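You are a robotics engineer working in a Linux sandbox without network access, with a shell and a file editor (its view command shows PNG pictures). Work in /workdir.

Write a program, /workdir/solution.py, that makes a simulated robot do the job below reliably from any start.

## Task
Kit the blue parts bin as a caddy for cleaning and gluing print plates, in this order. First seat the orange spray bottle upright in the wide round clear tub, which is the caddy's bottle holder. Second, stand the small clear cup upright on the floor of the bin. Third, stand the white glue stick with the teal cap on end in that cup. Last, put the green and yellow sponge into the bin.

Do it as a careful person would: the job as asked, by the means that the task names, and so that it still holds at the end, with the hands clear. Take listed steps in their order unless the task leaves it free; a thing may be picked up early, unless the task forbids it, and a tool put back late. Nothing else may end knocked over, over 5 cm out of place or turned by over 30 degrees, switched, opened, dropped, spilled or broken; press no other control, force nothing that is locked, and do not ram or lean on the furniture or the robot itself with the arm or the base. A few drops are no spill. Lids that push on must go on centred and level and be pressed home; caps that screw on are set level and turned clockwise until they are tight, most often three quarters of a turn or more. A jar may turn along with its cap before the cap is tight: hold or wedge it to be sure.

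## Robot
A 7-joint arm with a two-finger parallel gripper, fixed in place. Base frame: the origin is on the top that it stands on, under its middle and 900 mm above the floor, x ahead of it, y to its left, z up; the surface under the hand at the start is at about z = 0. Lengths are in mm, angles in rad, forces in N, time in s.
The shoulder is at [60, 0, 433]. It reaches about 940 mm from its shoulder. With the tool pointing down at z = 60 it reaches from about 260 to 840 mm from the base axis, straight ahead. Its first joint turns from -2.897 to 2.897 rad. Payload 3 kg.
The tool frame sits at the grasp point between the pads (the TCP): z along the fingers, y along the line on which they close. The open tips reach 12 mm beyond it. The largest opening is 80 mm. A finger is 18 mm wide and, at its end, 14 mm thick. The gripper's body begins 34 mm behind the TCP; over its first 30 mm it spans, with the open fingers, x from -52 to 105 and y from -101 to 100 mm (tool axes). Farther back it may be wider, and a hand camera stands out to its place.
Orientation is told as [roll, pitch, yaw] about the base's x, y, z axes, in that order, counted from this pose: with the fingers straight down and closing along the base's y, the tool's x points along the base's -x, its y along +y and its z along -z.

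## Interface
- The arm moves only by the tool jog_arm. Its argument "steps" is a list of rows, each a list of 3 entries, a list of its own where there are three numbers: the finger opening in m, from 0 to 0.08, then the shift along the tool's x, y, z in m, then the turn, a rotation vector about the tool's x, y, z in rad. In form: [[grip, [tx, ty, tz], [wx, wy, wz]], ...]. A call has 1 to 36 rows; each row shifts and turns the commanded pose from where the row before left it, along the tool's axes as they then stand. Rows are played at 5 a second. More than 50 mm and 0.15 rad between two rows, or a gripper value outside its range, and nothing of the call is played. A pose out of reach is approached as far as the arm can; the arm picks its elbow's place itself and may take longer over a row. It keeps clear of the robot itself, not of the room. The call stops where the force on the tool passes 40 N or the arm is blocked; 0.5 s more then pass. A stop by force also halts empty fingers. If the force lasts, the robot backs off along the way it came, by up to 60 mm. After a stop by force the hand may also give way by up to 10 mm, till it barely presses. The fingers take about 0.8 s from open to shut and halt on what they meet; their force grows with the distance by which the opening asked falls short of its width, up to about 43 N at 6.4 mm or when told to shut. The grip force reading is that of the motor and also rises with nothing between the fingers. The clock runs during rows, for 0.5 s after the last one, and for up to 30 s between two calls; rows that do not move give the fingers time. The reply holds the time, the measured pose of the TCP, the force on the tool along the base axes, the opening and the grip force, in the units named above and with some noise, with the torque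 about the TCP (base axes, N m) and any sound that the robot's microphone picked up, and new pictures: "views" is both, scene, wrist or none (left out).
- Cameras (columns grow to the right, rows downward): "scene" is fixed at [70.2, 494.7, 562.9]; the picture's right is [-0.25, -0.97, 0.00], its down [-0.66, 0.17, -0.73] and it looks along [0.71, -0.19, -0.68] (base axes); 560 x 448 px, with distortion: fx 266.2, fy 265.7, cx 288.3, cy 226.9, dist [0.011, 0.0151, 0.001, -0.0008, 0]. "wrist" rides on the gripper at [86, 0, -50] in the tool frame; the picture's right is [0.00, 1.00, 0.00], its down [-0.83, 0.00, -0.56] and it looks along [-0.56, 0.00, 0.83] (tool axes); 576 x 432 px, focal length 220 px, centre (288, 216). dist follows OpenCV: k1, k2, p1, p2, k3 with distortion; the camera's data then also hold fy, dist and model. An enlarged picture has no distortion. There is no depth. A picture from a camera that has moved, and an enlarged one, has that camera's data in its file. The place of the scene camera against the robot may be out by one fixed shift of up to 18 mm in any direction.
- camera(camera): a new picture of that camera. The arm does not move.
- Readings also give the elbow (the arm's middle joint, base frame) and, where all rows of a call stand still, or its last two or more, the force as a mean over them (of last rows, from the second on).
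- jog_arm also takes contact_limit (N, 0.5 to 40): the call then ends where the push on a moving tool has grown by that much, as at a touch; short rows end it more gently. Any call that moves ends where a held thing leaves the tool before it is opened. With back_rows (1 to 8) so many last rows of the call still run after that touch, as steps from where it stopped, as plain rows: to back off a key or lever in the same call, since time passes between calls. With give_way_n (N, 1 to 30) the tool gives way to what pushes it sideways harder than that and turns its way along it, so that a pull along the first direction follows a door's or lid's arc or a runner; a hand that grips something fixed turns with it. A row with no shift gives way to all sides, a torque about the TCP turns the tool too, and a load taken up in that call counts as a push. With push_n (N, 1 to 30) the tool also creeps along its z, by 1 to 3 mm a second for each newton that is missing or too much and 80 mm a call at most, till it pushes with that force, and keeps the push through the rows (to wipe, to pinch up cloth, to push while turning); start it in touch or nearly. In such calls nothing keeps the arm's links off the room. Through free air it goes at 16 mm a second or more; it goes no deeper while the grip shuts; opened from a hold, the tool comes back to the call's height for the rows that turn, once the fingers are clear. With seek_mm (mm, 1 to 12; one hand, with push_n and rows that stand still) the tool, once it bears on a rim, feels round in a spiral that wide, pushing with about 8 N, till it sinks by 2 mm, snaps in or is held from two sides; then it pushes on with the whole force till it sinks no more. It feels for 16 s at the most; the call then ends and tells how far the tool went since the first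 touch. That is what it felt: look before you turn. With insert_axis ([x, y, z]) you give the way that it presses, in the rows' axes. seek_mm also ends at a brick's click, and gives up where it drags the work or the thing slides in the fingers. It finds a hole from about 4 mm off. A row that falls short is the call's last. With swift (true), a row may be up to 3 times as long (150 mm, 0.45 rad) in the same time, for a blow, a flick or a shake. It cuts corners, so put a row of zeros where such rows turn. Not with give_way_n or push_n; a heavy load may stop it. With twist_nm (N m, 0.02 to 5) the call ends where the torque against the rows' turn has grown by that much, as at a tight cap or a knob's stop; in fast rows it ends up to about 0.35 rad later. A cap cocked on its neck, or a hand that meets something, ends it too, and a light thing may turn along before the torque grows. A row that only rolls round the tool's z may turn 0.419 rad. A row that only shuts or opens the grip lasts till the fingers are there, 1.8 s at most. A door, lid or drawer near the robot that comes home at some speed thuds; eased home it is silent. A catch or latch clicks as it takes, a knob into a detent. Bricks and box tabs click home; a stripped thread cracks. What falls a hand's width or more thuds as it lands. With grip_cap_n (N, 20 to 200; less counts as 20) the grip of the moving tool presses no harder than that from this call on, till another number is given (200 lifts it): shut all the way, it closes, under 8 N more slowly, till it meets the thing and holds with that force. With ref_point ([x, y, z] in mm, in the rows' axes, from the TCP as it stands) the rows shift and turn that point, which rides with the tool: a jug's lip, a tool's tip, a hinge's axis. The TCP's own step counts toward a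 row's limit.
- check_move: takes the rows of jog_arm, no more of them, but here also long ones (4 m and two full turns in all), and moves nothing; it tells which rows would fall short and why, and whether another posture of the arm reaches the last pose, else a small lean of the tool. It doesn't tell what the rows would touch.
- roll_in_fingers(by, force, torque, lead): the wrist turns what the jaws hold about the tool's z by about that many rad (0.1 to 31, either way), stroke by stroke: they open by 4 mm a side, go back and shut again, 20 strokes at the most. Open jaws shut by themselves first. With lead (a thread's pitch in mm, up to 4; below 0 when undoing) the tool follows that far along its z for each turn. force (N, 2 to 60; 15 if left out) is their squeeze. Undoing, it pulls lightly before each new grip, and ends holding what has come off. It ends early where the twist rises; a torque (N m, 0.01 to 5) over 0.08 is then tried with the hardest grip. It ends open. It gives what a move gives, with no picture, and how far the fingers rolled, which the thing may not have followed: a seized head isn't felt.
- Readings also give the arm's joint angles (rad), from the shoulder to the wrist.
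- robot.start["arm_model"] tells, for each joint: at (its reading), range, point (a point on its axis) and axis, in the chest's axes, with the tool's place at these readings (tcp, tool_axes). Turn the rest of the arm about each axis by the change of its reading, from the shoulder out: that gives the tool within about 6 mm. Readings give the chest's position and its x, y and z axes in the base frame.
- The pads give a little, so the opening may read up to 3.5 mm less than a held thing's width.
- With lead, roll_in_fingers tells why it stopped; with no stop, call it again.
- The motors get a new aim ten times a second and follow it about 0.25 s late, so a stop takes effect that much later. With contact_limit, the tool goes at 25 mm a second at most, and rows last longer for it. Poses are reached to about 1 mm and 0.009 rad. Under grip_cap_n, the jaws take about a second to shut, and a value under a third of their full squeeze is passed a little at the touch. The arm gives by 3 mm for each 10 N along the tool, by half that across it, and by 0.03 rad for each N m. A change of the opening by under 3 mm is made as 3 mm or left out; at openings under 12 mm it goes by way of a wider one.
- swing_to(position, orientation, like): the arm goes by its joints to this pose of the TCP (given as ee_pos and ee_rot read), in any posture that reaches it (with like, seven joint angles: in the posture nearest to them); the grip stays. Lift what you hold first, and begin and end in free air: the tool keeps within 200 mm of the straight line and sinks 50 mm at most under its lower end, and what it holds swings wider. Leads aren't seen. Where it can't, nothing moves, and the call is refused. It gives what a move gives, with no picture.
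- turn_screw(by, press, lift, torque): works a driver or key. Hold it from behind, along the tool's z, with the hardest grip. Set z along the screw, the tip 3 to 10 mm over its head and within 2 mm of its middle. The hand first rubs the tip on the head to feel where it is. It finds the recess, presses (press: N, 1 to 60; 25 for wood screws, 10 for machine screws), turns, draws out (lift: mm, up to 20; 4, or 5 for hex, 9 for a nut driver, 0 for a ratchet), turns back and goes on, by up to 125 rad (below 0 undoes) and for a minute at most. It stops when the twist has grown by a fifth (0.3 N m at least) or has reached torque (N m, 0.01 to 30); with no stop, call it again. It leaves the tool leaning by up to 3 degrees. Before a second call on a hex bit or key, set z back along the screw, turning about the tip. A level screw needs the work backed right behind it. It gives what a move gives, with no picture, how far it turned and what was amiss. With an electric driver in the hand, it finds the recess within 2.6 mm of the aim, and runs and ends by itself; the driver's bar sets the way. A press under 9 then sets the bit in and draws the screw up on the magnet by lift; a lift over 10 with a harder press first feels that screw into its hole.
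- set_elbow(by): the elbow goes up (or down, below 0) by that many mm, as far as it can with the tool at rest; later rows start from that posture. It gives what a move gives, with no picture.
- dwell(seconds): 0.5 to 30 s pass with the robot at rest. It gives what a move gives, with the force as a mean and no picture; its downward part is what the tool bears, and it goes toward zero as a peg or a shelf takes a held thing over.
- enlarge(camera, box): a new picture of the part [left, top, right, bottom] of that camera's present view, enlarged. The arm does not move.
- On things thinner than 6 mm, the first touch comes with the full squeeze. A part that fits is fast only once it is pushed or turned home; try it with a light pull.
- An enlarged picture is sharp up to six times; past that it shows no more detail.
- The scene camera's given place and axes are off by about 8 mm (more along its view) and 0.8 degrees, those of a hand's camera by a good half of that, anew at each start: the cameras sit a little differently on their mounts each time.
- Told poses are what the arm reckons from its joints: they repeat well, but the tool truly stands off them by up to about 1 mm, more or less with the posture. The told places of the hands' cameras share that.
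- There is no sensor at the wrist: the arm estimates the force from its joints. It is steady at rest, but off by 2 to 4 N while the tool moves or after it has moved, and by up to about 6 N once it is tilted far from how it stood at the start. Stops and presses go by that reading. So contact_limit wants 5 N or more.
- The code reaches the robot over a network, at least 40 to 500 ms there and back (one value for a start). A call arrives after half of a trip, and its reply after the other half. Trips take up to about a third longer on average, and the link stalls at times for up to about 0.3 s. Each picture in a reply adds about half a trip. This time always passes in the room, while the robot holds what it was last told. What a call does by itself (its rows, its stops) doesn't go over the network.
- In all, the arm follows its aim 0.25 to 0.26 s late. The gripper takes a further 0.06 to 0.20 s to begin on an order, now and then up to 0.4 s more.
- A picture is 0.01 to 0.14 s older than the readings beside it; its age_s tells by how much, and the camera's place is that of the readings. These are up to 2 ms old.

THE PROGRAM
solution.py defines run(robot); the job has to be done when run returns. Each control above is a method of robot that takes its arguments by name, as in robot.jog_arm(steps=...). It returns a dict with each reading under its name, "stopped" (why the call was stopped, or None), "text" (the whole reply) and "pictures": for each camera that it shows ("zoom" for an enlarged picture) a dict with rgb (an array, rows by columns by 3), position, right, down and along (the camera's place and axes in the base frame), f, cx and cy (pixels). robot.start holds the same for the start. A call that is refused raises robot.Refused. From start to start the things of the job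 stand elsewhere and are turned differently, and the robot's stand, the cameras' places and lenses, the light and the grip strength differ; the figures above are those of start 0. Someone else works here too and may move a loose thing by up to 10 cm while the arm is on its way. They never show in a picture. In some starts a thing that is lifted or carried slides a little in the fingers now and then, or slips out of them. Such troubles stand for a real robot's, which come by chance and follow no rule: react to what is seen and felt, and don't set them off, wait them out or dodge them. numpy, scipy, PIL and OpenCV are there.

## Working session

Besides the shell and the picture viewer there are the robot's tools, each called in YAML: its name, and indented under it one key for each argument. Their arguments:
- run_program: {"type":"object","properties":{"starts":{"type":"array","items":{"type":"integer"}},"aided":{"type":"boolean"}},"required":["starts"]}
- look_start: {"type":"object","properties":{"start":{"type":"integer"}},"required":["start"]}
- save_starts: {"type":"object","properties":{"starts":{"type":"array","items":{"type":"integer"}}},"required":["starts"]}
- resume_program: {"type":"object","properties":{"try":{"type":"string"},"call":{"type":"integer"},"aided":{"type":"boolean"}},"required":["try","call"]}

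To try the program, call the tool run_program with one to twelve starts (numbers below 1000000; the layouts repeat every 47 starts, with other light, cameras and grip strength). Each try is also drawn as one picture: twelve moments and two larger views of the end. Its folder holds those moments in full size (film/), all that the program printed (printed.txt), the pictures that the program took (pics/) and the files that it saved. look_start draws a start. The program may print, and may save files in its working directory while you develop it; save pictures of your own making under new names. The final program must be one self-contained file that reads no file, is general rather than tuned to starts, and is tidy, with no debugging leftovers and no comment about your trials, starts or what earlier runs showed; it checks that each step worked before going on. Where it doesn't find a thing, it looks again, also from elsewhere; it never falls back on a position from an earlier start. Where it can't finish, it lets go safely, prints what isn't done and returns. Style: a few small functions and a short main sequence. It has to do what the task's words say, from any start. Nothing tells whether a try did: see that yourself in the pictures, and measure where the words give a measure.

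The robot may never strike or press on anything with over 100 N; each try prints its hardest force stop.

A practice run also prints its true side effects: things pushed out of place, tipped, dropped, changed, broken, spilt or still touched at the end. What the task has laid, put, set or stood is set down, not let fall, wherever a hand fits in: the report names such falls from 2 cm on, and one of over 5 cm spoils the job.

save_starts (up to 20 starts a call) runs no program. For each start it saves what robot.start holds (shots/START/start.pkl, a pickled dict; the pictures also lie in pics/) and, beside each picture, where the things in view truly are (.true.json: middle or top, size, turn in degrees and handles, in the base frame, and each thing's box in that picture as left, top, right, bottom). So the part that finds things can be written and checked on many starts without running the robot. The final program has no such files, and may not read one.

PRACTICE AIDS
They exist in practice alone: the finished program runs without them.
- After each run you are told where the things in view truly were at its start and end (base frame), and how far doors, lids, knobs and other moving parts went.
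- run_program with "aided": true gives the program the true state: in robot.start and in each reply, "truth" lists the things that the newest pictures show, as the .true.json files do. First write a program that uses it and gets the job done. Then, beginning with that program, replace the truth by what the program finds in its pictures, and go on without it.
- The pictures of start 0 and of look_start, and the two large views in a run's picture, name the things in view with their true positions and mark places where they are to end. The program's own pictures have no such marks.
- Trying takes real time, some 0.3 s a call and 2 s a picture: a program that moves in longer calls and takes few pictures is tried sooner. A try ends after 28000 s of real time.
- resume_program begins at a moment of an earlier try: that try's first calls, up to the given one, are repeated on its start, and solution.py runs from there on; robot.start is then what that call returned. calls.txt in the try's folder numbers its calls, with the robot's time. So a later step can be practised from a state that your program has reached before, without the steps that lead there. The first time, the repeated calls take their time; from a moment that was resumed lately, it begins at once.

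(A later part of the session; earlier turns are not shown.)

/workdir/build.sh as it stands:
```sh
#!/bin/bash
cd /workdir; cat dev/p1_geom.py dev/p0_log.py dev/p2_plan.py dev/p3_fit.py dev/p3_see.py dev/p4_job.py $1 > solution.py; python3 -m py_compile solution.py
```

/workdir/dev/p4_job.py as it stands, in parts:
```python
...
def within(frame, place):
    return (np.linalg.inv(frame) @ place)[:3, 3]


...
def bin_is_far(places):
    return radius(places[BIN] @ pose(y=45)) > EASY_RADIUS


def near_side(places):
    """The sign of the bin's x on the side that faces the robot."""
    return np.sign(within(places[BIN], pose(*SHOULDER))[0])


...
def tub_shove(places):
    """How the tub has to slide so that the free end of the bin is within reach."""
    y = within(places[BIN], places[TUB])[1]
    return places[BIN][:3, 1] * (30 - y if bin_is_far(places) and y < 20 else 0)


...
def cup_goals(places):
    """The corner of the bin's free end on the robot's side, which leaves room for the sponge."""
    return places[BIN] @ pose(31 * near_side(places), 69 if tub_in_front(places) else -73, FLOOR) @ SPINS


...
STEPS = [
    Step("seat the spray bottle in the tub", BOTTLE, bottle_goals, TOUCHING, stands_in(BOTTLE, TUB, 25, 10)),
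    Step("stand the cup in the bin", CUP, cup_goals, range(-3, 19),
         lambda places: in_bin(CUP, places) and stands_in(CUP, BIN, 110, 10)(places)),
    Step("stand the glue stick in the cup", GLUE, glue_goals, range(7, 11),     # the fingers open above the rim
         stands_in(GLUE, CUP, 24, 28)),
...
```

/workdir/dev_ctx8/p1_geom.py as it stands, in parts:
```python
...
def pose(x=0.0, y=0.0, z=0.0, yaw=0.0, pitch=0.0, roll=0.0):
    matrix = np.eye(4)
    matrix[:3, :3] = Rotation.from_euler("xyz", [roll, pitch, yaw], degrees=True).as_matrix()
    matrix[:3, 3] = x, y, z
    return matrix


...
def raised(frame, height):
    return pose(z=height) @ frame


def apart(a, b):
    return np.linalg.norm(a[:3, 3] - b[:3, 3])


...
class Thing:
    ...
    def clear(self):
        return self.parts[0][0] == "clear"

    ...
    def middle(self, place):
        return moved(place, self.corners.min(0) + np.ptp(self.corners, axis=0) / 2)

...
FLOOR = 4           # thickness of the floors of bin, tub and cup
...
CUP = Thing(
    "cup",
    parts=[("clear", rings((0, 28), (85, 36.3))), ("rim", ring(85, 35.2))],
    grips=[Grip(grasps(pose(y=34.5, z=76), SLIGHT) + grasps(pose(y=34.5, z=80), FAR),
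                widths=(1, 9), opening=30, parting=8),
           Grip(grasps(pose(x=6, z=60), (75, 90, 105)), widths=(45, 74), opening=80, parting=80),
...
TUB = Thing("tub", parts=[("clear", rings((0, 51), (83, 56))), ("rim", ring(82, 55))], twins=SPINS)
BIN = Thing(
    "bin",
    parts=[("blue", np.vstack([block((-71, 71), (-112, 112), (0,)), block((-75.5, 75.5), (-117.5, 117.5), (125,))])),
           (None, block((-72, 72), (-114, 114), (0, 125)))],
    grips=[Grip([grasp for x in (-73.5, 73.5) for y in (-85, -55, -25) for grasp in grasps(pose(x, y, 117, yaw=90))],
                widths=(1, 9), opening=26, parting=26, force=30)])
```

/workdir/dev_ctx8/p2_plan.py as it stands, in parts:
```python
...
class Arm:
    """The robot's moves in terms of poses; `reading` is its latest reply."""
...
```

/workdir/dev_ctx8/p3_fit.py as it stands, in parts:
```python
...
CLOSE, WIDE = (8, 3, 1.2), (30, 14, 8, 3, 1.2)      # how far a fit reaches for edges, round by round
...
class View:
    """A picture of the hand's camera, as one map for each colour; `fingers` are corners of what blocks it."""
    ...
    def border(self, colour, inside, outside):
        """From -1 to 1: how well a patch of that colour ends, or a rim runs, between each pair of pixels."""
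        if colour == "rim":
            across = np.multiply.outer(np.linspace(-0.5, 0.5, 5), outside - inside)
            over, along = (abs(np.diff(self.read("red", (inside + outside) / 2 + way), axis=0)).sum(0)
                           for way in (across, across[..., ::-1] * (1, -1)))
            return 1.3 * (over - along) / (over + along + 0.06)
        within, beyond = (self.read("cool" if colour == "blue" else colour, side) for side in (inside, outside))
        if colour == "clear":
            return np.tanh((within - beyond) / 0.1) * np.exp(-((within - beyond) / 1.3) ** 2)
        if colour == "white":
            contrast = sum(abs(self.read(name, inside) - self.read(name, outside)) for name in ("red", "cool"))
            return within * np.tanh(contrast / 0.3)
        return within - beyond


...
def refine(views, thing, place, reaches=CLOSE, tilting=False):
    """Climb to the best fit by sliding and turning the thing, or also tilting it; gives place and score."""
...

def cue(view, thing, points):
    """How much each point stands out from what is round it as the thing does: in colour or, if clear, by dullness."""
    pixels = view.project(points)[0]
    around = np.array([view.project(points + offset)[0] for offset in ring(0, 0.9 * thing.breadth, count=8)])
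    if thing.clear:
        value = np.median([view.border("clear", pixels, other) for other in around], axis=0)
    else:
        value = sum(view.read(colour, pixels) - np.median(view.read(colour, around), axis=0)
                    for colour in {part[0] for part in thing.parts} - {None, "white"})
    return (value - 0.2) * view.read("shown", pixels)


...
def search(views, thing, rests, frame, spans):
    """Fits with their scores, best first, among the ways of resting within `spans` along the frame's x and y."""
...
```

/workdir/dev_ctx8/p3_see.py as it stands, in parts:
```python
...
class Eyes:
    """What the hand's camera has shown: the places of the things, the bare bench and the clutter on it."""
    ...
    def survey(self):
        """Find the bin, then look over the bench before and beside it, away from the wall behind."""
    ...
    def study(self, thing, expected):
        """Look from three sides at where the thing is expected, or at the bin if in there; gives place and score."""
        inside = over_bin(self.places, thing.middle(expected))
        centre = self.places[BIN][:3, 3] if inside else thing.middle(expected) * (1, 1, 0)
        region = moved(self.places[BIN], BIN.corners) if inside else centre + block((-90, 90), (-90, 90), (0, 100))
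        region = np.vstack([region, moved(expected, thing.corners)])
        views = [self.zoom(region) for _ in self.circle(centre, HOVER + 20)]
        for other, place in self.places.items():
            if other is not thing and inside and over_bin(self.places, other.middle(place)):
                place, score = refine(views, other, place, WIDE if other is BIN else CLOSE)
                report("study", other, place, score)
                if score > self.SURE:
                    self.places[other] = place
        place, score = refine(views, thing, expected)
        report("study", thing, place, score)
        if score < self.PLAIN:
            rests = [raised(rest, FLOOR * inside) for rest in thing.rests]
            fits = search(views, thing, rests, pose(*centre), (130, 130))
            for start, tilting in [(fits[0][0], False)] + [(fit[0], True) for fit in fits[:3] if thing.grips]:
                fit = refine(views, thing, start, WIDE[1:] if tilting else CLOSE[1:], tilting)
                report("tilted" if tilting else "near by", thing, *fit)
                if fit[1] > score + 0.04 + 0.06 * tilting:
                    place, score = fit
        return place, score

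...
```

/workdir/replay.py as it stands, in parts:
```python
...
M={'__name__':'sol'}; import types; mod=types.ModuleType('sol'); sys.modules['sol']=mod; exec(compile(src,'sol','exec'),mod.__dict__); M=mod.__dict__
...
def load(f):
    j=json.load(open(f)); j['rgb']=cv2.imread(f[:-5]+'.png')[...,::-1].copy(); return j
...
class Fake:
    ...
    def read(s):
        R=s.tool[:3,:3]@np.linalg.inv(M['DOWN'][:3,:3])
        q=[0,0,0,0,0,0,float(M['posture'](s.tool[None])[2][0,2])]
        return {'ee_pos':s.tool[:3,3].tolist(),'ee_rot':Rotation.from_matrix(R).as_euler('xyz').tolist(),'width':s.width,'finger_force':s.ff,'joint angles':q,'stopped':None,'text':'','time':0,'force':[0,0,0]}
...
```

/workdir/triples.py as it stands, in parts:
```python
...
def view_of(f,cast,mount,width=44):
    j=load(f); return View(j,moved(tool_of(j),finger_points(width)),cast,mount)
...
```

```bash
cd /workdir && cat dev/p1_geom.py
```

```text
"""Kit the parts bin as a caddy: bottle in the tub, cup on the floor, glue stick in the cup, sponge.

Lengths are in mm, angles in degrees unless named otherwise, and poses are 4x4 matrices in the
base frame. A grasp is the pose of the tool in the frame of the thing that it holds.
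"""
from dataclasses import dataclass, field

import cv2
import numpy as np
from scipy.ndimage import map_coordinates, maximum_filter1d
from scipy.spatial.transform import Rotation


class Stuck(Exception):
    """A step cannot be finished."""


# ---------------------------------------------------------------- geometry

def pose(x=0.0, y=0.0, z=0.0, yaw=0.0, pitch=0.0, roll=0.0):
    matrix = np.eye(4)
    matrix[:3, :3] = Rotation.from_euler("xyz", [roll, pitch, yaw], degrees=True).as_matrix()
    matrix[:3, 3] = x, y, z
    return matrix


def moved(frame, points):
    return np.asarray(points, float) @ frame[:3, :3].T + frame[:3, 3]


def raised(frame, height):
    return pose(z=height) @ frame


def apart(a, b):
    return np.linalg.norm(a[:3, 3] - b[:3, 3])


def alike(poses, other, distance, angle):
    """Which of the poses lie within about that distance and angle of the other."""
    return (abs(poses - other)[:, :3] < 3 * [np.sin(np.radians(angle))] + [distance]).all((1, 2))


def dot(a, b):
    return (a * b).sum(-1, keepdims=True)


def unit(v):
    return v / (np.linalg.norm(v, axis=-1, keepdims=True) + 1e-9)


def ring(z, rx, ry=None, x=0.0, count=24):
    angle = np.linspace(0, 2 * np.pi, count, endpoint=False)
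    return np.c_[x + rx * np.cos(angle), (ry or rx) * np.sin(angle), np.full(count, z)]


def rings(*levels):
    return np.vstack([ring(*level) for level in levels])


def slab(profile, half_width):
    """Corners of an (x, z) profile drawn out to both sides along y."""
    return np.array([(x, y, z) for x, z in profile for y in (-half_width, half_width)], float)


def block(xs, ys, zs):
    return np.array([(x, y, z) for x in xs for y in ys for z in zs], float)


def pad(x, y, zs):
    """A block with its upright edges cut off."""
    return np.vstack([block((-x, x), (3 - y, y - 3), zs), block((3 - x, x - 3), (-y, y), zs)])


def cloud(corners, spacing=20):
    """Points that fill the box round the corners."""
    return block(*(np.linspace(low, high, int((high - low) / spacing) + 2)
                   for low, high in zip(corners.min(0), corners.max(0))))


def outline(corners, spacing):
    """Evenly spaced points round the convex hull of 2D points."""
    hull = cv2.convexHull(np.float32(corners))[:, 0]
    hull = np.vstack([hull, hull[:1]])
    way = np.r_[0, np.linalg.norm(np.diff(hull, axis=0), axis=1).cumsum()]
    at = np.arange(0, way[-1], spacing)
    return np.c_[np.interp(at, way, hull[:, 0]), np.interp(at, way, hull[:, 1])]


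def skirt(corners):
    """Points on the curtain that hangs from a convex part: what a descending hand must miss."""
    edge = outline(corners[:, :2], 8)
    top = corners[:, 2].max()
    return np.vstack([np.c_[edge, np.full(len(edge), z)] for z in np.arange(top, top / 3, -16)])


# ---------------------------------------------------------------- the things

DOWN = pose(pitch=180)
SPINS = np.array([pose(yaw=yaw) for yaw in range(0, 360, 15)])


def grasps(point, leans=(0,)):
    """Grasps that close along the y of `point`, lean toward its x, with the camera on either side."""
    return [point @ pose(pitch=lean) @ pose(yaw=flip) @ DOWN for lean in leans for flip in (0, 180)]


@dataclass
class Grip:
    """One way to hold a thing: the grasps, the widths it may read, the openings to come and go with, the most
    force, the opening to close to and, if closing tips the thing toward the hand, the grasps that result."""
    grasps: list
    widths: tuple
    opening: float
    parting: float
    force: float = 20
    closed: float = 0
    settled: list = None


@dataclass(eq=False)
class Thing:
    """Convex parts as (colour, corners), with the telling one first and no colour for those not looked at;
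    grips; the turns that leave its shape the same; its poses at rest, with the one it is set down in first;
    the gap kept under it when carried: should it slip, it just clears the fingers and has not far to fall."""
    name: str
    parts: list
    grips: list = field(default_factory=list)
    twins: np.ndarray = field(default_factory=lambda: SPINS[:1])
    rests: list = field(default_factory=lambda: [pose()])
    gap: float = 26

    @property
    def corners(self):
        return np.vstack([corners for _, corners in self.parts])

    @property
    def clear(self):
        return self.parts[0][0] == "clear"

    @property
    def breadth(self):
        return np.ptp(self.parts[0][1][:, :2], axis=0).max()

    def middle(self, place):
        return moved(place, self.corners.min(0) + np.ptp(self.corners, axis=0) / 2)

    def settled(self, place):
        """The pose at rest on the bench that is most like `place`."""
        ways = np.array([spin @ rest for spin in SPINS for rest in self.rests])
        return pose(*place[:2, 3]) @ ways[(ways[:, :3, :3] * place[:3, :3]).sum((1, 2)).argmax()]


SLIGHT, FAR = (0, 5, -5, 10, -10), (18, -18, 26, -26, 35, -35, 45, -45)     # leans of the hand
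FLOOR = 4           # thickness of the floors of bin, tub and cup

BOTTLE = Thing(
    "spray bottle",
    parts=[("orange", rings((0, 40, 25), (80, 41, 25.5), (134, 14))),                               # body
           ("white", np.vstack([slab([(-20, 186), (-20, 219), (43, 222), (43, 202)], 12),           # head
                                slab([(-40, 185), (-32, 212), (-22, 221), (43, 224)], 8)])),
           ("orange", block((43, 55), (-7.5, 7.5), (203, 217))),                                    # nozzle
           (None, rings((135, 14), (152, 17), (175, 17))),                                          # neck
           (None, slab([(32, 192), (42, 192), (48, 170), (46, 150), (41, 150)], 6))],               # trigger
    grips=[Grip(grasps(pose(z=200), SLIGHT) + grasps(pose(z=205), FAR[:4]) + grasps(pose(z=212), (35, -35))
                + grasps(pose(x=-14, z=208), (-35, -45, -55)) + grasps(pose(x=-26, z=204), (-60, -70)),
                widths=(19, 30), opening=64, parting=44, force=200),
           Grip([grasp for grasp in grasps(pose(z=139, yaw=90), (75, -75, 90, -90))
                 if grasp[2, 0] < 0],       # by the neck, with the camera away from the head
                widths=(22, 40), opening=52, parting=52, force=200)],
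    rests=[pose(), pose(z=26, roll=90), pose(z=26, roll=-90)], gap=42)

CUP = Thing(
    "cup",
    parts=[("clear", rings((0, 28), (85, 36.3))), ("rim", ring(85, 35.2))],
    grips=[Grip(grasps(pose(y=34.5, z=76), SLIGHT) + grasps(pose(y=34.5, z=80), FAR),
                widths=(1, 9), opening=30, parting=8),
           Grip(grasps(pose(x=6, z=60), (75, 90, 105)), widths=(45, 74), opening=80, parting=80),
           Grip([grasp for y, z in ((45, 72), (55, 68), (65, 65)) for grasp in grasps(pose(y=y, z=z, roll=-31))],
                widths=(1, 9), opening=80, parting=8, settled=3 * grasps(pose(y=34.5, z=76)))],
    twins=SPINS, rests=[pose(), pose(z=28, pitch=-84.4)], gap=32)

GLUE = Thing(
    "glue stick",
    parts=[("teal", rings((62, 12.3), (96, 12.3))), ("white", rings((0, 12), (62, 12)))],
    grips=[Grip(grasps(pose(z=88), SLIGHT + FAR) + grasps(pose(x=6, z=80), (55, 65, 75, 90, 105)),
                widths=(19, 28), opening=56, parting=30, force=25),
           Grip(grasps(pose(x=6, z=50), (60, 75, 90, 115)) + grasps(pose(x=6, z=15), (90, 115)),
                widths=(19, 28), opening=44, parting=44, force=25)],
    twins=SPINS, rests=[pose(), pose(z=12, pitch=-90)])

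SPONGE = Thing(
    "sponge",
    parts=[("yellow", pad(45, 31, (-17, 8))), ("green", pad(45, 31, (8, 16)))],
    grips=[Grip(grasps(pose(x=30, z=7), (0, 10, 20, 30)) + grasps(pose(x=8, z=7), (0, 25, -25)),
                widths=(38, 66), opening=70, parting=80, force=200, closed=40),
           Grip([grasp for y in (0, -17, 17)
                 for grasp in grasps(pose(39, y, pitch=90) @ pose(yaw=90), SLIGHT + (-45, 45))],
                widths=(15, 38), opening=60, parting=46, force=200, closed=17)],
    twins=np.array([pose(yaw=yaw, roll=roll) for yaw in (0, 180) for roll in (0, 180)]),
    rests=[pose(z=48, pitch=-90), pose(z=16.5), pose(z=16.5, roll=180), pose(z=32, roll=90)])

TUB = Thing("tub", parts=[("clear", rings((0, 51), (83, 56))), ("rim", ring(82, 55))], twins=SPINS)

BIN = Thing(
    "bin",
    parts=[("blue", np.vstack([block((-71, 71), (-112, 112), (0,)), block((-75.5, 75.5), (-117.5, 117.5), (125,))])),
           (None, block((-72, 72), (-114, 114), (0, 125)))],
    grips=[Grip([grasp for x in (-73.5, 73.5) for y in (-85, -55, -25) for grasp in grasps(pose(x, y, 117, yaw=90))],
                widths=(1, 9), opening=26, parting=26, force=30)])
```

```bash
cd /workdir && cat vis_cup.py; export OMP_NUM_THREADS=1; python vis_cup.py 057_start1111 049_start1064 049_start1061 057_start1066
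```

```text
import sys
from triples import *
os.chdir('/tmp/w'); M['log']=lambda *a:None
def bin_at(views,d):
    b=d['places']['bin']; pl={BIN:b}
    starts=[b]+([b@pose(6*near_side(pl),-45)] if bin_is_far(pl) else [])
    return max((refine(views,BIN,s,WIDE) for s in starts),key=lambda f:f[1])
rows=[]
for run in sys.argv[1:]:
    d=pickle.load(open(f'/workdir/tp/{run}.pkl','rb')); far=bin_is_far({BIN:d['places']['bin']})
    files=d['triples'][3 if far else 2]
    views=[view_of(f,d['cast'],d['mount'],8) for f in files]
    b,bs=bin_at(views,d); pl={BIN:b,TUB:b@pose(y=30 if far else -50)}
    p,s=refine(views,CUP,cup_goals(pl)[0]); print(run,fmt(p),s); t=[]
    for f,v in zip(files,views):
        im=cv2.imread(f[:-5]+'.png'); px=v.project(moved(p,CUP.corners))[0]; c=px.mean(0); h=np.ptp(px,axis=0).max()*0.65; k=400/(2*h)
        A=np.array([[k,0,-k*(c[0]-h)],[0,k,-k*(c[1]-h)]]); o=cv2.warpAffine(im,A,(400,400),flags=cv2.INTER_CUBIC); txt=''
        for colour,corners in CUP.parts:
            pix,dep=v.project(moved(p,corners)[None]); sc=v.focus/dep.mean(1); pts,nor,sp=silhouettes(pix,60)
            off=np.array([0.35,1])[:,None,None,None]*nor*(2.5*sc[...,None]+0.5); st=v.border(colour,pts-off,pts+off).mean(0)[0]
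            txt+=f'{colour} {st.mean():.2f} '
            for q,e in zip(pts[0],st):
                q=(A@[*q,1]).astype(int); col=(0,255,0) if e>0.4 else (0,255,255) if e>0 else (0,0,255)
                cv2.circle(o,tuple(map(int,q)),3 if colour=='clear' else 1,col,1)
        cv2.putText(o,run[4:]+' '+txt,(4,16),0,0.5,(255,255,255),1); t.append(o)
    rows.append(np.hstack(t))
cv2.imwrite('/tmp/vc.png',np.vstack(rows))
057_start1111 [709.1, 324.5, 4.0] rpy[0.0, 0.0, -38.6] 0.29751475554979934
049_start1064 [702.1, 333.3, 4.0] rpy[0.0, 0.0, -32.0] 0.413179588473571
049_start1061 [702.9, 331.0, 4.0] rpy[0.0, 0.0, -36.6] 0.4384985822664777
057_start1066 [664.8, 279.5, 4.0] rpy[0.0, 0.0, -51.5] 0.522182946708333
```

View /tmp/vc.png

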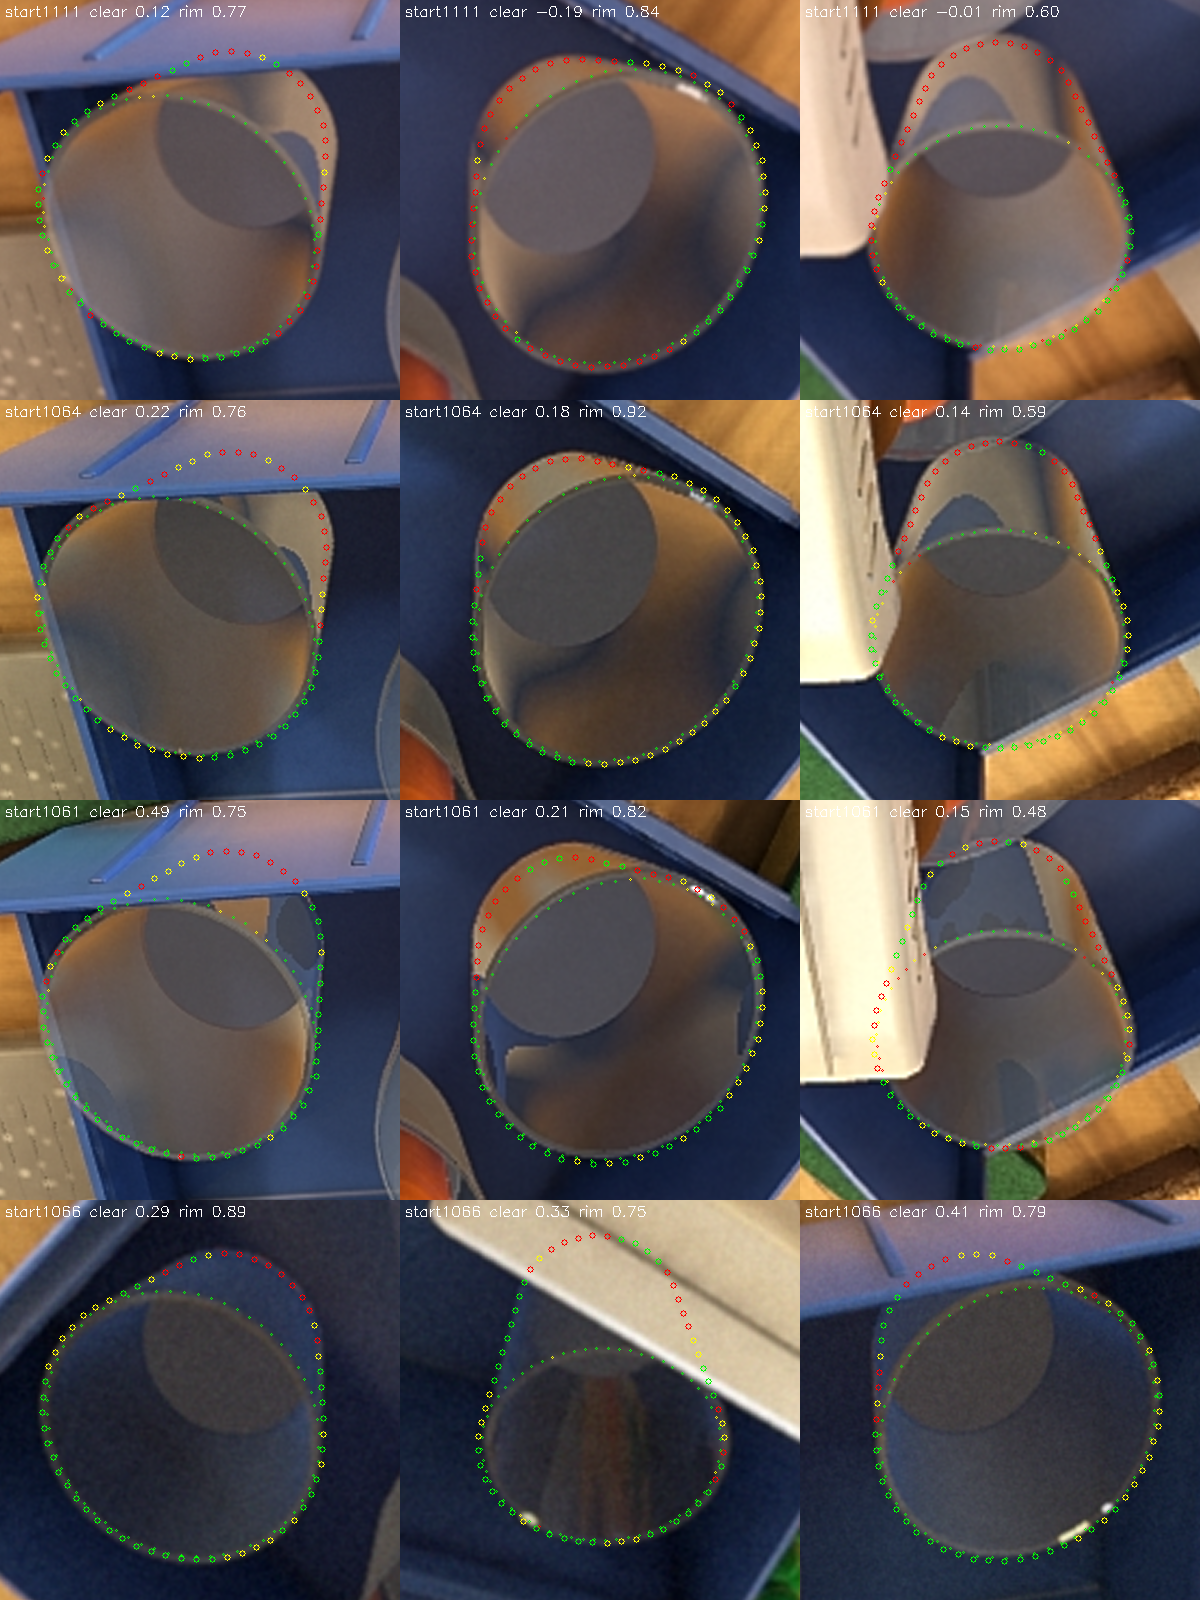

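```bash
cd /workdir && cat > ev2.py <<'EOF'
"""ev2.py VARIANT RUN...: cup in the bin (true, best false) and no cup in the bin (best false), tub fit"""
import sys
from triples import *
os.chdir('/tmp/w'); M['log']=lambda *a:None
old=View.border
def make(variant):
    def border(self,colour,inside,outside):
        v=old(self,colour,inside,outside)
        if colour!='clear' or variant=='0': return v
        if variant=='a':
            p=np.tanh((self.read('red',inside)-self.read('red',outside))/0.1)
            return np.maximum(v,-1+self.read('blue',outside)*(p+1))
        if variant=='b':
            d=self.read('red',inside)-self.read('red',outside)
            p=np.tanh(d/0.1)*np.exp(-(d/2)**2)
            return v+self.read('blue',outside)*(p-v)
        if variant=='c':
            d=self.read('red',inside)-self.read('red',outside)
            p=np.tanh(d/0.2)*np.exp(-(d/2)**2)
            return v+self.read('blue',outside)*(p-v)
    View.border=border
def lean(p): return np.degrees(np.arccos(min(p[2,2],1)))
def bin_at(views,d):
    b=d['places']['bin']; pl={BIN:b}
    starts=[b]+([b@pose(6*near_side(pl),-45)] if bin_is_far(pl) else [])
    return max((refine(views,BIN,s,WIDE) for s in starts),key=lambda f:f[1])
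def case(d,k,far,full=True):
    views=[view_of(f,d['cast'],d['mount'],8) for f in d['triples'][k]]
    b,bs=bin_at(views,d); pl={BIN:b,TUB:b@pose(y=30 if far else -50)}
    e=cup_goals(pl)[0]; p,s=refine(views,CUP,e)
    out=f" exp {s:.2f} {within(e,p)[:2].round()}"
    if not full: return out
    fits=search(views,CUP,[raised(r,FLOOR) for r in CUP.rests],pose(*b[:3,3]),(130,130))
    q,t=refine(views,CUP,fits[0][0],CLOSE[1:]); out+=f" near {t:.2f} d{apart(p,q):.0f} l{lean(q):.0f} |"
    tl=[refine(views,CUP,fit[0],WIDE[1:],True) for fit in fits[:3]]
    q,t=max(tl,key=lambda f:f[1]); out+=f" tilt {t:.2f} d{np.linalg.norm(CUP.middle(p)-CUP.middle(q)):.0f} l{lean(q):.0f}"
    return out
if __name__=='__main__':
  for run in sys.argv[2:]:
    d=pickle.load(open(f'/workdir/tp/{run}.pkl','rb')); far=bin_is_far({BIN:d['places']['bin']})
    k=3 if far else 2
    if len(d['triples'])<=k: continue
    for v in sys.argv[1]:
        make(v)
        print(run[4:],'far' if far else '   ',v,'CUP',case(d,k,far),'  NONE',case(d,k-1,far),flush=True)
EOF
export OMP_NUM_THREADS=1
(timeout 560 python ev2.py 0abc 057_start1111 049_start1061 057_start1066 > /tmp/e1.txt 2>&1 &
timeout 560 python ev2.py 0abc 049_start1064 046_start1036 057_start1068 > /tmp/e2.txt 2>&1 ; wait); cat /tmp/e1.txt /tmp/e2.txt
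```

```text
start1111 far 0 CUP  exp 0.30 [ 5. -2.] near 0.30 d0 l0 | tilt 0.34 d81 l83   NONE  exp 0.14 [22. 18.] near 0.34 d29 l84 | tilt 0.36 d104 l115
start1111 far a CUP  exp 0.47 [ 5. -2.] near 0.46 d0 l0 | tilt 0.65 d4 l4   NONE  exp 0.04 [-6.  1.] near 0.42 d34 l84 | tilt 0.46 d65 l86
start1111 far b CUP  exp 0.41 [ 5. -2.] near 0.40 d0 l0 | tilt 0.47 d4 l2   NONE  exp 0.01 [-7.  1.] near 0.34 d177 l0 | tilt 0.49 d181 l0
start1111 far c CUP  exp 0.40 [ 5. -2.] near 0.40 d0 l0 | tilt 0.49 d4 l3   NONE  exp 0.03 [-6.  1.] near 0.32 d176 l0 | tilt 0.42 d182 l3
start1061 far 0 CUP  exp 0.44 [1. 0.] near 0.43 d2 l0 | tilt 0.53 d4 l7   NONE  exp -0.13 [1. 1.] near 0.33 d49 l84 | tilt 0.41 d86 l85
start1061 far a CUP  exp 0.61 [ 2. -2.] near 0.61 d1 l0 | tilt 0.69 d2 l4   NONE  exp 0.01 [-5.  6.] near 0.37 d87 l84 | tilt 0.40 d107 l90
start1061 far b CUP  exp 0.53 [ 3. -1.] near 0.53 d0 l0 | tilt 0.59 d2 l4   NONE  exp -0.14 [-5.  6.] near 0.34 d50 l84 | tilt 0.42 d85 l93
start1061 far c CUP  exp 0.53 [ 3. -1.] near 0.53 d0 l0 | tilt 0.59 d2 l3   NONE  exp -0.10 [-6.  3.] near 0.34 d149 l84 | tilt 0.36 d88 l88
start1066     0 CUP  exp 0.52 [ 4. -2.] near 0.52 d0 l0 | tilt 0.51 d3 l4   NONE  exp -0.09 [  8. -18.] near 0.25 d43 l84 | tilt 0.30 d64 l84
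start1066     a CUP  exp 0.70 [ 4. -2.] near 0.70 d0 l0 | tilt 0.74 d2 l3   NONE  exp -0.06 [5. 1.] near 0.31 d48 l84 | tilt 0.32 d63 l79
start1066     b CUP  exp 0.64 [ 4. -2.] near 0.64 d0 l0 | tilt 0.65 d3 l3   NONE  exp -0.16 [  8. -17.] near 0.27 d36 l84 | tilt 0.29 d124 l97
start1066     c CUP  exp 0.64 [ 4. -2.] near 0.63 d0 l0 | tilt 0.63 d2 l2   NONE  exp 0.02 [-12. -17.] near 0.25 d51 l84 | tilt 0.29 d85 l84
start1064 far 0 CUP  exp 0.41 [ 1. -0.] near 0.42 d1 l0 | tilt 0.46 d8 l11   NONE  exp 0.02 [-3.  1.] near 0.32 d49 l84 | tilt 0.41 d89 l76
start1064 far a CUP  exp 0.58 [ 0. -0.] near 0.58 d1 l0 | tilt 0.65 d2 l3   NONE  exp 0.06 [-3.  1.] near 0.44 d39 l84 | tilt 0.44 d64 l87
start1064 far b CUP  exp 0.49 [ 1. -0.] near 0.49 d0 l0 | tilt 0.59 d2 l4   NONE  exp -0.03 [-3.  1.] near 0.41 d39 l84 | tilt 0.44 d63 l88
start1064 far c CUP  exp 0.49 [0. 0.] near 0.48 d1 l0 | tilt 0.53 d3 l4   NONE  exp 0.03 [-3.  1.] near 0.28 d80 l84 | tilt 0.37 d110 l85
start1036 far 0 CUP  exp 0.47 [1. 1.] near 0.47 d0 l0 | tilt 0.53 d7 l10   NONE  exp 0.00 [-6.  1.] near 0.29 d51 l84 | tilt 0.33 d103 l98
start1036 far a CUP  exp 0.60 [1. 2.] near 0.62 d1 l0 | tilt 0.65 d3 l4   NONE  exp 0.03 [-6.  0.] near 0.40 d87 l84 | tilt 0.46 d182 l4
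start1036 far b CUP  exp 0.55 [1. 2.] near 0.56 d1 l0 | tilt 0.60 d4 l6   NONE  exp -0.05 [-6.  0.] near 0.38 d87 l84 | tilt 0.38 d108 l83
start1036 far c CUP  exp 0.55 [1. 2.] near 0.56 d1 l0 | tilt 0.57 d3 l4   NONE  exp 0.01 [-6.  0.] near 0.37 d87 l84 | tilt 0.37 d108 l96
start1068     0 CUP  exp 0.54 [ 3. -0.] near 0.54 d0 l0 | tilt 0.57 d3 l4   NONE  exp 0.11 [ 28. -15.] near 0.27 d45 l84 | tilt 0.30 d38 l83
start1068     a CUP  exp 0.71 [ 3. -2.] near 0.70 d0 l0 | tilt 0.73 d2 l0   NONE  exp 0.13 [ 28. -15.] near 0.29 d46 l84 | tilt 0.40 d117 l107
start1068     b CUP  exp 0.64 [ 3. -3.] near 0.64 d0 l0 | tilt 0.65 d3 l5   NONE  exp 0.11 [ 31. -18.] near 0.32 d198 l84 | tilt 0.31 d205 l88
start1068     c CUP  exp 0.63 [ 3. -3.] near 0.63 d0 l0 | tilt 0.62 d3 l6   NONE  exp 0.10 [ 29. -19.] near 0.30 d198 l84 | tilt 0.42 d237 l105
```

```bash
cd /workdir && cat ed.py && python - <<'EOF'
import re
def sub(path, a, b):
    s=open(path).read(); assert s.count(a)==1,(path,a,s.count(a)); open(path,'w').write(s.replace(a,b))
sub('dev/p3_fit.py','''        if colour == "clear":
            return np.tanh((within - beyond) / 0.1) * np.exp(-((within - beyond) / 1.3) ** 2)
''','''        if colour == "clear":       # duller than what is behind it or, before blue, paler even where it mirrors
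            duller = np.tanh((within - beyond) / 0.1) * np.exp(-((within - beyond) / 1.3) ** 2)
            paler = np.tanh((self.read("red", inside) - self.read("red", outside)) / 0.1)
            return np.maximum(duller, self.read("blue", outside) * (paler + 1) - 1)
''')
sub('dev/p3_fit.py','''def cue(view, thing, points):''','''def merit(thing, place, score):
    """The score, less a toll for being askew, since the freedom to tilt also helps a false fit."""
    leans = np.arccos(np.clip([way[2, 2] for way in (place, *thing.rests)], -1, 1))
    return score - min(0.12, 0.7 * abs(leans[1:] - leans[0]).min())


def cue(view, thing, points):''')
sub('dev/p3_see.py','''        if score < self.PLAIN:
            rests''','''        if merit(thing, place, score) < self.PLAIN:
            rests''')
sub('dev/p3_see.py','''                if fit[1] > score + 0.04 + 0.06 * tilting:''','''                if merit(thing, *fit) > merit(thing, place, score) + 0.04:''')
EOF
cat > sv2.py <<'EOF'
"""sv2.py RUN...: survey from saved pictures with the present code, compared with tp/RUN.pkl"""
import sys
from triples import *
os.chdir('/tmp/w')
for run in sys.argv[1:]:
    d=pickle.load(open(f'/workdir/tp/{run}.pkl','rb'))
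    f=Fake(run); arm=Arm(f); f.arm=arm; eyes=Eyes(arm); lines=[]
    M['log']=lambda *a:lines.append(a); M['SHOTS'].clear(); note=''
    try: eyes.survey()
    except (End,Stuck) as e: note='DIVERGED '+str(e)
    out=f'{run} {note}'
    for t in (CUP,TUB):
        if t in eyes.places and t.name in d['places']: out+=f" {t.name} d{apart(eyes.places[t],d['places'][t.name]):.1f}"
    for l in lines:
        if l[0].strip()=='search' and l[1]=='cup':
            c=l[2]; other=[x for x in c[1:] if np.hypot(*(np.array(x[0])-c[0][0])[:2])>25]
            out+=f" | cup {c[0][1]:.2f} next {other[0][1]:.2f}" if other else f" | cup {c[0][1]:.2f}"
        s=' '.join(map(str,l))
        if 'study' in s and 'tub' in s: out+=' | '+s.split()[-1]
    print(out,flush=True)
EOF
cat dev/p0_log.py; export OMP_NUM_THREADS=1; time python sv2.py 057_start1111
```

```text
def sub(f,a,b):
    s=open(f).read(); assert s.count(a)==1,(f,a,s.count(a)); open(f,'w').write(s.replace(a,b))
def between(f,a,b,new):
    s=open(f).read(); i=s.index(a); j=s.index(b,i); open(f,'w').write(s[:i]+new+s[j:])
G,P,F,S,J=('dev/'+n+'.py' for n in ('p1_geom','p2_plan','p3_fit','p3_see','p4_job'))
# ---------------------------------------------------------------- DEV
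import pickle, time, warnings
warnings.filterwarnings('ignore')
SHOTS = []
def log(*a):
    out = []
    for v in a:
        if isinstance(v, dict) and "ee_pos" in v:
            out.append(f"t={v['time']} p={v['ee_pos']} r={v['ee_rot']} F={v['force']} w={v['width']} ff={v['finger_force']} q={np.round(v['joint angles'],2).tolist()}" + (f" STOP {v['stopped']}" if v['stopped'] else ""))
            extra = [l for l in v["text"].split("\n") if l.split(":")[0] not in ("time","ee_pos","ee_rot","force","ft_torque","width","finger_force","joint angles","elbow","chest position","chest axes") and not l.startswith("joints allow") and "mean" not in l and l != v['stopped']]
            if extra: out.append("TEXT " + " | ".join(extra))
        else: out.append(str(v))
    with open("log.txt", "a") as f: f.write(" ".join(out) + "\n")
def fmt(T):
    return f"{T[:3,3].round(1).tolist()} rpy{Rotation.from_matrix(T[:3,:3]).as_euler('xyz',degrees=True).round(1).tolist()}"


NAMES={"alcohol spray bottle":BOTTLE,"rinsing cup":CUP,"glue stick":GLUE,"sponge":SPONGE,"parts bin":BIN,"sample tub":TUB}
def true_pose(t):
    thing=NAMES[t["name"]]
    if thing is SPONGE:
        c=np.array(t["corners"]); e=[c[1]-c[0],c[2]-c[1]]; e.sort(key=lambda v:-np.hypot(*v[:2]))
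        yaw=np.degrees(np.arctan2(e[0][1],e[0][0]))
        if t["top_z"]-t["centre"][2]>38: return pose(*t["centre"],yaw+90,-90)
        if t["top_z"]-t["centre"][2]>26: return pose(*t["centre"],yaw,0,90)
        return pose(*t["centre"],yaw)
    p=pose(*t["centre"][:2],t["foot_top_z"][0],t["yaw"])
    if thing is BOTTLE: p=p@pose(yaw=180)@pose(x=-7.5)
    return p
TRUTH = {}
class Spy:
    def __init__(s, robot): s.r = robot; s.start = robot.start; s.last = robot.start; s.note(robot.start)
    def note(s, r):
        for t in r.get("truth") or []:
            if t["name"] in NAMES and "centre" in t: TRUTH[t["name"]] = t
    def __getattr__(s, name):
        f = getattr(s.r, name)
        if name == "Refused": return f
        def g(**k):
            r = f(**k); s.note(r)
            for p in (r.get("pictures") or {}).values():
                p = dict(p); p["png"] = cv2.imencode(".jpg" if 0 else ".png", p.pop("rgb"))[1]
                SHOTS.append(dict(tag=name, pic=p, ee=(s.last["ee_pos"], s.last["ee_rot"]), width=s.last["width"], truth=dict(TRUTH)))
            if "ee_pos" in r: s.last = r
            return r
        return g
def keep(tag, *a): SHOTS.append(dict(tag=tag, data=[{k.name: v for k, v in x.items()} if isinstance(x, dict) else x for x in a]))
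def report(tag, thing, place, score, *more):
    t = [t for n, t in TRUTH.items() if NAMES[n] is thing]; e = ""
    if t:
        T = true_pose(t[0]); d = thing.middle(place) - (t[0]["centre"] if (t[0].get("tilt") or 0) > 20 else thing.middle(T))
        e = f"err {d.round(1).tolist()}" + (f" yaw {np.degrees(np.arctan2(*(place[:3,:3] @ T[:3,:3].T)[1::-1,0])):.1f}" if thing.twins is not SPINS else "") + (f" tilt {t[0]['tilt']}" if t[0].get("tilt") else "")
    log("see", f"#{len(SHOTS)}", tag, thing.name, f"{score:.2f}", fmt(place), e, *more)
057_start1111  cup d0.0 tub d1.9 | cup 0.62 next 0.24 | 12.3]
real	0m32.810s
user	0m31.696s
sys	0m0.641s
```

```bash
cd /workdir && sed -i "s/out+=' | '+s.split()\[-1\]/out+=' | tub '+s.split()[4]/" sv2.py && export OMP_NUM_THREADS=1 && R=($(ls tp | sed 's/.pkl//')) && (python sv2.py ${R[@]:0:28} > /tmp/s1.txt 2>&1 & python sv2.py ${R[@]:28} > /tmp/s2.txt 2>&1; wait); cat /tmp/s1.txt /tmp/s2.txt
```

```text
Still running in the background as job /tmp/bash_jobs.1000/0ee264deca97 (pid 14400).
```

```bash
cat /tmp/s1.txt /tmp/s2.txt
```

```text
044_start1019  cup d0.0 tub d0.9 | cup 0.58 next 0.28 | tub 0.80
044_start1020  cup d0.0 tub d0.3 | cup 0.65 next 0.31 | tub 0.79
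044_start1021  cup d0.6 tub d0.0 | cup 0.64 next 0.28 | tub 0.79
044_start1022  cup d0.0 tub d1.6 | cup 0.61 next 0.28 | tub 0.77
044_start1058  cup d0.0 tub d0.3 | cup 0.61 next 0.28 | tub 0.75
044_start1062  cup d0.0 tub d0.6 | cup 0.63 next 0.25 | tub 0.77
045_start1023  cup d0.0 tub d0.7 | cup 0.51 next 0.24 | tub 0.77
045_start1024  cup d0.0 tub d0.0 | cup 0.53 next 0.26 | tub 0.80
045_start1025  cup d0.0 tub d0.1 | cup 0.54 next 0.25 | tub 0.81
045_start1026  cup d0.0 tub d0.3 | cup 0.45 next 0.28 | tub 0.77
045_start1027  cup d0.0 tub d0.4 | cup 0.55 next 0.27 | tub 0.80
045_start1028  cup d0.0 tub d0.7 | cup 0.59 next 0.28 | tub 0.82
045_start1029  cup d0.0 tub d0.7 | cup 0.44 next 0.29 | tub 0.81
045_start1030  cup d0.0 tub d0.5 | cup 0.55 next 0.27 | tub 0.79
046_start1031  cup d0.0 tub d0.5 | cup 0.60 next 0.28 | tub 0.78
046_start1032  cup d0.0 tub d0.2 | cup 0.65 next 0.30 | tub 0.78
046_start1033  cup d0.0 tub d1.1 | cup 0.61 next 0.26 | tub 0.81
046_start1034  cup d0.0 tub d0.5 | cup 0.47 next 0.27 | tub 0.77
046_start1035  cup d0.0 tub d0.6 | cup 0.57 next 0.27 | tub 0.77
046_start1036  cup d0.0 tub d0.9 | cup 0.62 next 0.26 | tub 0.80
046_start1037  cup d0.0 tub d1.1 | cup 0.56 next 0.26 | tub 0.79
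046_start1038  cup d0.0 tub d0.7 | cup 0.53 next 0.24 | tub 0.75
047_start1039  cup d0.0 tub d0.4 | cup 0.60 next 0.28 | tub 0.78
047_start1040  cup d0.0 tub d0.5 | cup 0.52 next 0.23 | tub 0.81
047_start1041  cup d0.0 tub d0.8 | cup 0.67 next 0.27 | tub 0.82
047_start1042  cup d0.0 tub d0.9 | cup 0.61 next 0.26 | tub 0.77
047_start1043  cup d0.0 tub d0.5 | cup 0.49 next 0.28 | tub 0.80
047_start1044  cup d0.0 tub d0.8 | cup 0.59 next 0.27 | tub 0.82
047_start1045  cup d0.0 tub d1.3 | cup 0.61 next 0.24 | tub 0.80
047_start1046  cup d0.0 tub d0.6 | cup 0.59 next 0.28 | tub 0.78
048_start1047  cup d0.0 tub d0.7 | cup 0.51 next 0.34 | tub 0.80
048_start1048  cup d0.0 tub d0.5 | cup 0.64 next 0.25 | tub 0.81
048_start1049  cup d0.0 tub d0.3 | cup 0.60 next 0.24 | tub 0.77
048_start1050  cup d0.0 tub d0.5 | cup 0.56 next 0.26 | tub 0.78
048_start1051  cup d0.0 tub d0.5 | cup 0.59 next 0.26 | tub 0.74
048_start1052  cup d0.0 tub d0.9 | cup 0.52 next 0.27 | tub 0.81
048_start1053  cup d0.0 tub d0.2 | cup 0.63 next 0.26 | tub 0.76
048_start1054  cup d0.0 tub d0.8 | cup 0.44 next 0.27 | tub 0.73
049_start1055  cup d0.0 tub d0.4 | cup 0.49 next 0.29 | tub 0.80
049_start1056  cup d0.0 tub d0.4 | cup 0.61 next 0.26 | tub 0.79
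049_start1057  cup d0.0 tub d1.2 | cup 0.46 next 0.30 | tub 0.78
049_start1059  cup d0.0 tub d0.7 | cup 0.56 next 0.27 | tub 0.78
049_start1060  cup d0.0 tub d0.7 | cup 0.56 next 0.28 | tub 0.82
049_start1061  cup d0.0 tub d0.9 | cup 0.66 next 0.24 | tub 0.78
049_start1063  cup d0.0 tub d0.2 | cup 0.46 next 0.25 | tub 0.78
049_start1064  cup d0.0 tub d0.4 | cup 0.65 next 0.22 | tub 0.79
049_start1065  cup d0.0 tub d0.6 | cup 0.65 next 0.26 | tub 0.80
057_start1066  cup d0.0 tub d0.7 | cup 0.50 next 0.27 | tub 0.76
057_start1067  cup d0.0 tub d0.9 | cup 0.63 next 0.32 | tub 0.80
057_start1068  cup d0.0 tub d1.7 | cup 0.54 next 0.26 | tub 0.79
057_start1069  cup d0.0 tub d0.5 | cup 0.55 next 0.27 | tub 0.78
057_start1070  cup d0.0 tub d0.5 | cup 0.54 next 0.29 | tub 0.79
057_start1071  cup d0.0 tub d0.3 | cup 0.47 next 0.26 | tub 0.77
057_start1072  cup d0.0 tub d0.3 | cup 0.53 next 0.27 | tub 0.85
057_start1111  cup d0.0 tub d1.9 | cup 0.62 next 0.24 | tub 0.81
```

```bash
cd /workdir && cat > ev3.py <<'EOF'
import sys
from ev2 import *
for run in sys.argv[1:]:
    d=pickle.load(open(f'/workdir/tp/{run}.pkl','rb')); far=bin_is_far({BIN:d['places']['bin']})
    k=3 if far else 2
    print(run[4:],'far' if far else '   ',''.join(case(d,j,far,False)[4:10] for j in range(k,len(d['triples']))),flush=True)
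EOF
export OMP_NUM_THREADS=1 && R=($(ls tp | sed 's/.pkl//')) && (timeout 570 python ev3.py ${R[@]:0:30} > /tmp/s1.txt 2>&1 & timeout 570 python ev3.py ${R[@]:30} > /tmp/s2.txt 2>&1; wait); cat /tmp/s1.txt /tmp/s2.txt
```

```text
start1019      0.78  0.78  0.65 
start1020      0.69  0.69  0.60 
start1021      0.77  0.78  0.70 
start1022      0.78  0.77  0.73 
start1058 far  0.09  0.09  0.10 
start1062      0.75  0.76  0.67 
start1023      0.74  0.72  0.67 
start1024      0.70  0.69  0.62 
start1025      0.68  0.64  0.59 
start1026      0.77  0.76  0.73 
start1027      0.68  0.71  0.60 
start1028      0.67  0.68  0.63 
start1029      0.76  0.75  0.72 
start1030      0.72  0.70  0.61 
start1031      0.74  0.76  0.65 
start1032      0.73  0.74  0.73 
start1033      0.69  0.67  0.64 
start1034      0.71  0.69  0.66 
start1035      0.71  0.70  0.67 
start1036 far  0.60  0.60  0.57 
start1037 far  0.15  0.15  0.13 
start1038      0.69  0.68  0.56 
start1039      0.72  0.72  0.70 
start1040      0.67  0.72  0.68 
start1041      0.69  0.70  0.68 
start1042      0.73  0.71  0.68 
start1043      0.72  0.69  0.63 
start1044      0.69  0.69  0.63 
start1045      0.72  0.72  0.59 
start1046      0.69  0.69  0.66 
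start1047      0.74  0.73  0.69 
start1048      0.72  0.70  0.65 
start1049 far 
start1050      0.74  0.76  0.74 
start1051 far  0.11  0.12  0.13 
start1052      0.73  0.72  0.70 
start1053      0.75  0.75  0.64 
start1054      0.68  0.70  0.67 
start1055      0.74  0.71  0.64 
start1056      0.71  0.72  0.62 
start1057      0.67  0.68  0.67 
start1059      0.75  0.76  0.72 
start1060      0.76  0.77  0.71 
start1061 far  0.61  0.62  0.56 
start1063 far  0.68  0.64  0.58 
start1064 far  0.58  0.57  0.50 
start1065      0.70  0.67  0.64 
start1066      0.70  0.70  0.66 
start1067      0.68  0.69  0.57 
start1068      0.71  0.71  0.60 
start1069      0.77  0.79  0.72 
start1070      0.75  0.74  0.69 
start1071      0.72  0.73  0.66 
start1072      0.68  0.70  0.65 
start1111 far  0.47  0.46  0.45  0.45  0.47  0.44  0.50  0.51  0.49 
```

```bash
cd /workdir && cat > ev4.py <<'EOF'
import sys
from ev2 import *
for run in sys.argv[1:]:
    d=pickle.load(open(f'/workdir/tp/{run}.pkl','rb'))
    for j in range(3,len(d['triples'])):
        views=[view_of(f,d['cast'],d['mount'],8) for f in d['triples'][j]]
        b,_=bin_at(views,d); pl={BIN:b,TUB:b@pose(*within(d['places']['bin'],d['places']['tub']))}
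        if bin_is_far(pl): pl[TUB]=pose(*tub_shove(pl))@pl[TUB]
        e=Eyes.__new__(Eyes); e.places=dict(pl); goal=cup_goals(pl)[0]; e.places[CUP]=goal
        it=iter(views); e.circle=lambda *a:range(3); e.zoom=lambda r:next(it)
        p,s=e.study(CUP,goal); e.places[CUP]=p
        print(run,j,'still far' if bin_is_far(pl) else 'near now',f'{s:.2f} lean {lean(p):.0f}',within(goal,p).round(),STEPS[1].done(e.places),flush=True)
EOF
export OMP_NUM_THREADS=1; (python ev4.py 057_start1111 > /tmp/s1.txt 2>&1 & python ev4.py 044_start1058 046_start1037 048_start1051 > /tmp/s2.txt 2>&1; wait); cat /tmp/s1.txt /tmp/s2.txt
```

```text
057_start1111 3 still far 0.47 lean 0 [ 5. -2.  0.] True
057_start1111 4 still far 0.46 lean 0 [ 5. -2.  0.] True
057_start1111 5 still far 0.62 lean 3 [4. 4. 3.] True
057_start1111 6 still far 0.45 lean 0 [ 5. -3.  0.] True
057_start1111 7 still far 0.47 lean 0 [ 5. -2.  0.] True
057_start1111 8 still far 0.65 lean 4 [ 9. -5.  4.] True
057_start1111 9 still far 0.50 lean 0 [-3.  3.  0.] True
057_start1111 10 still far 0.51 lean 0 [-4.  4.  0.] True
057_start1111 11 still far 0.49 lean 0 [-4.  4.  0.] True
044_start1058 3 near now 0.69 lean 0 [ 1. -0.  0.] True
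044_start1058 4 near now 0.70 lean 0 [2. 1. 0.] True
044_start1058 5 near now 0.63 lean 0 [2. 1. 0.] True
046_start1037 3 near now 0.63 lean 0 [ 4. -0.  0.] True
046_start1037 4 near now 0.64 lean 0 [4. 0. 0.] True
046_start1037 5 near now 0.60 lean 0 [ 4. -0. -0.] True
048_start1051 3 near now 0.74 lean 0 [ 4. -2.  0.] True
048_start1051 4 near now 0.73 lean 0 [ 4. -1.  0.] True
048_start1051 5 near now 0.72 lean 0 [ 4. -1.  0.] True
```

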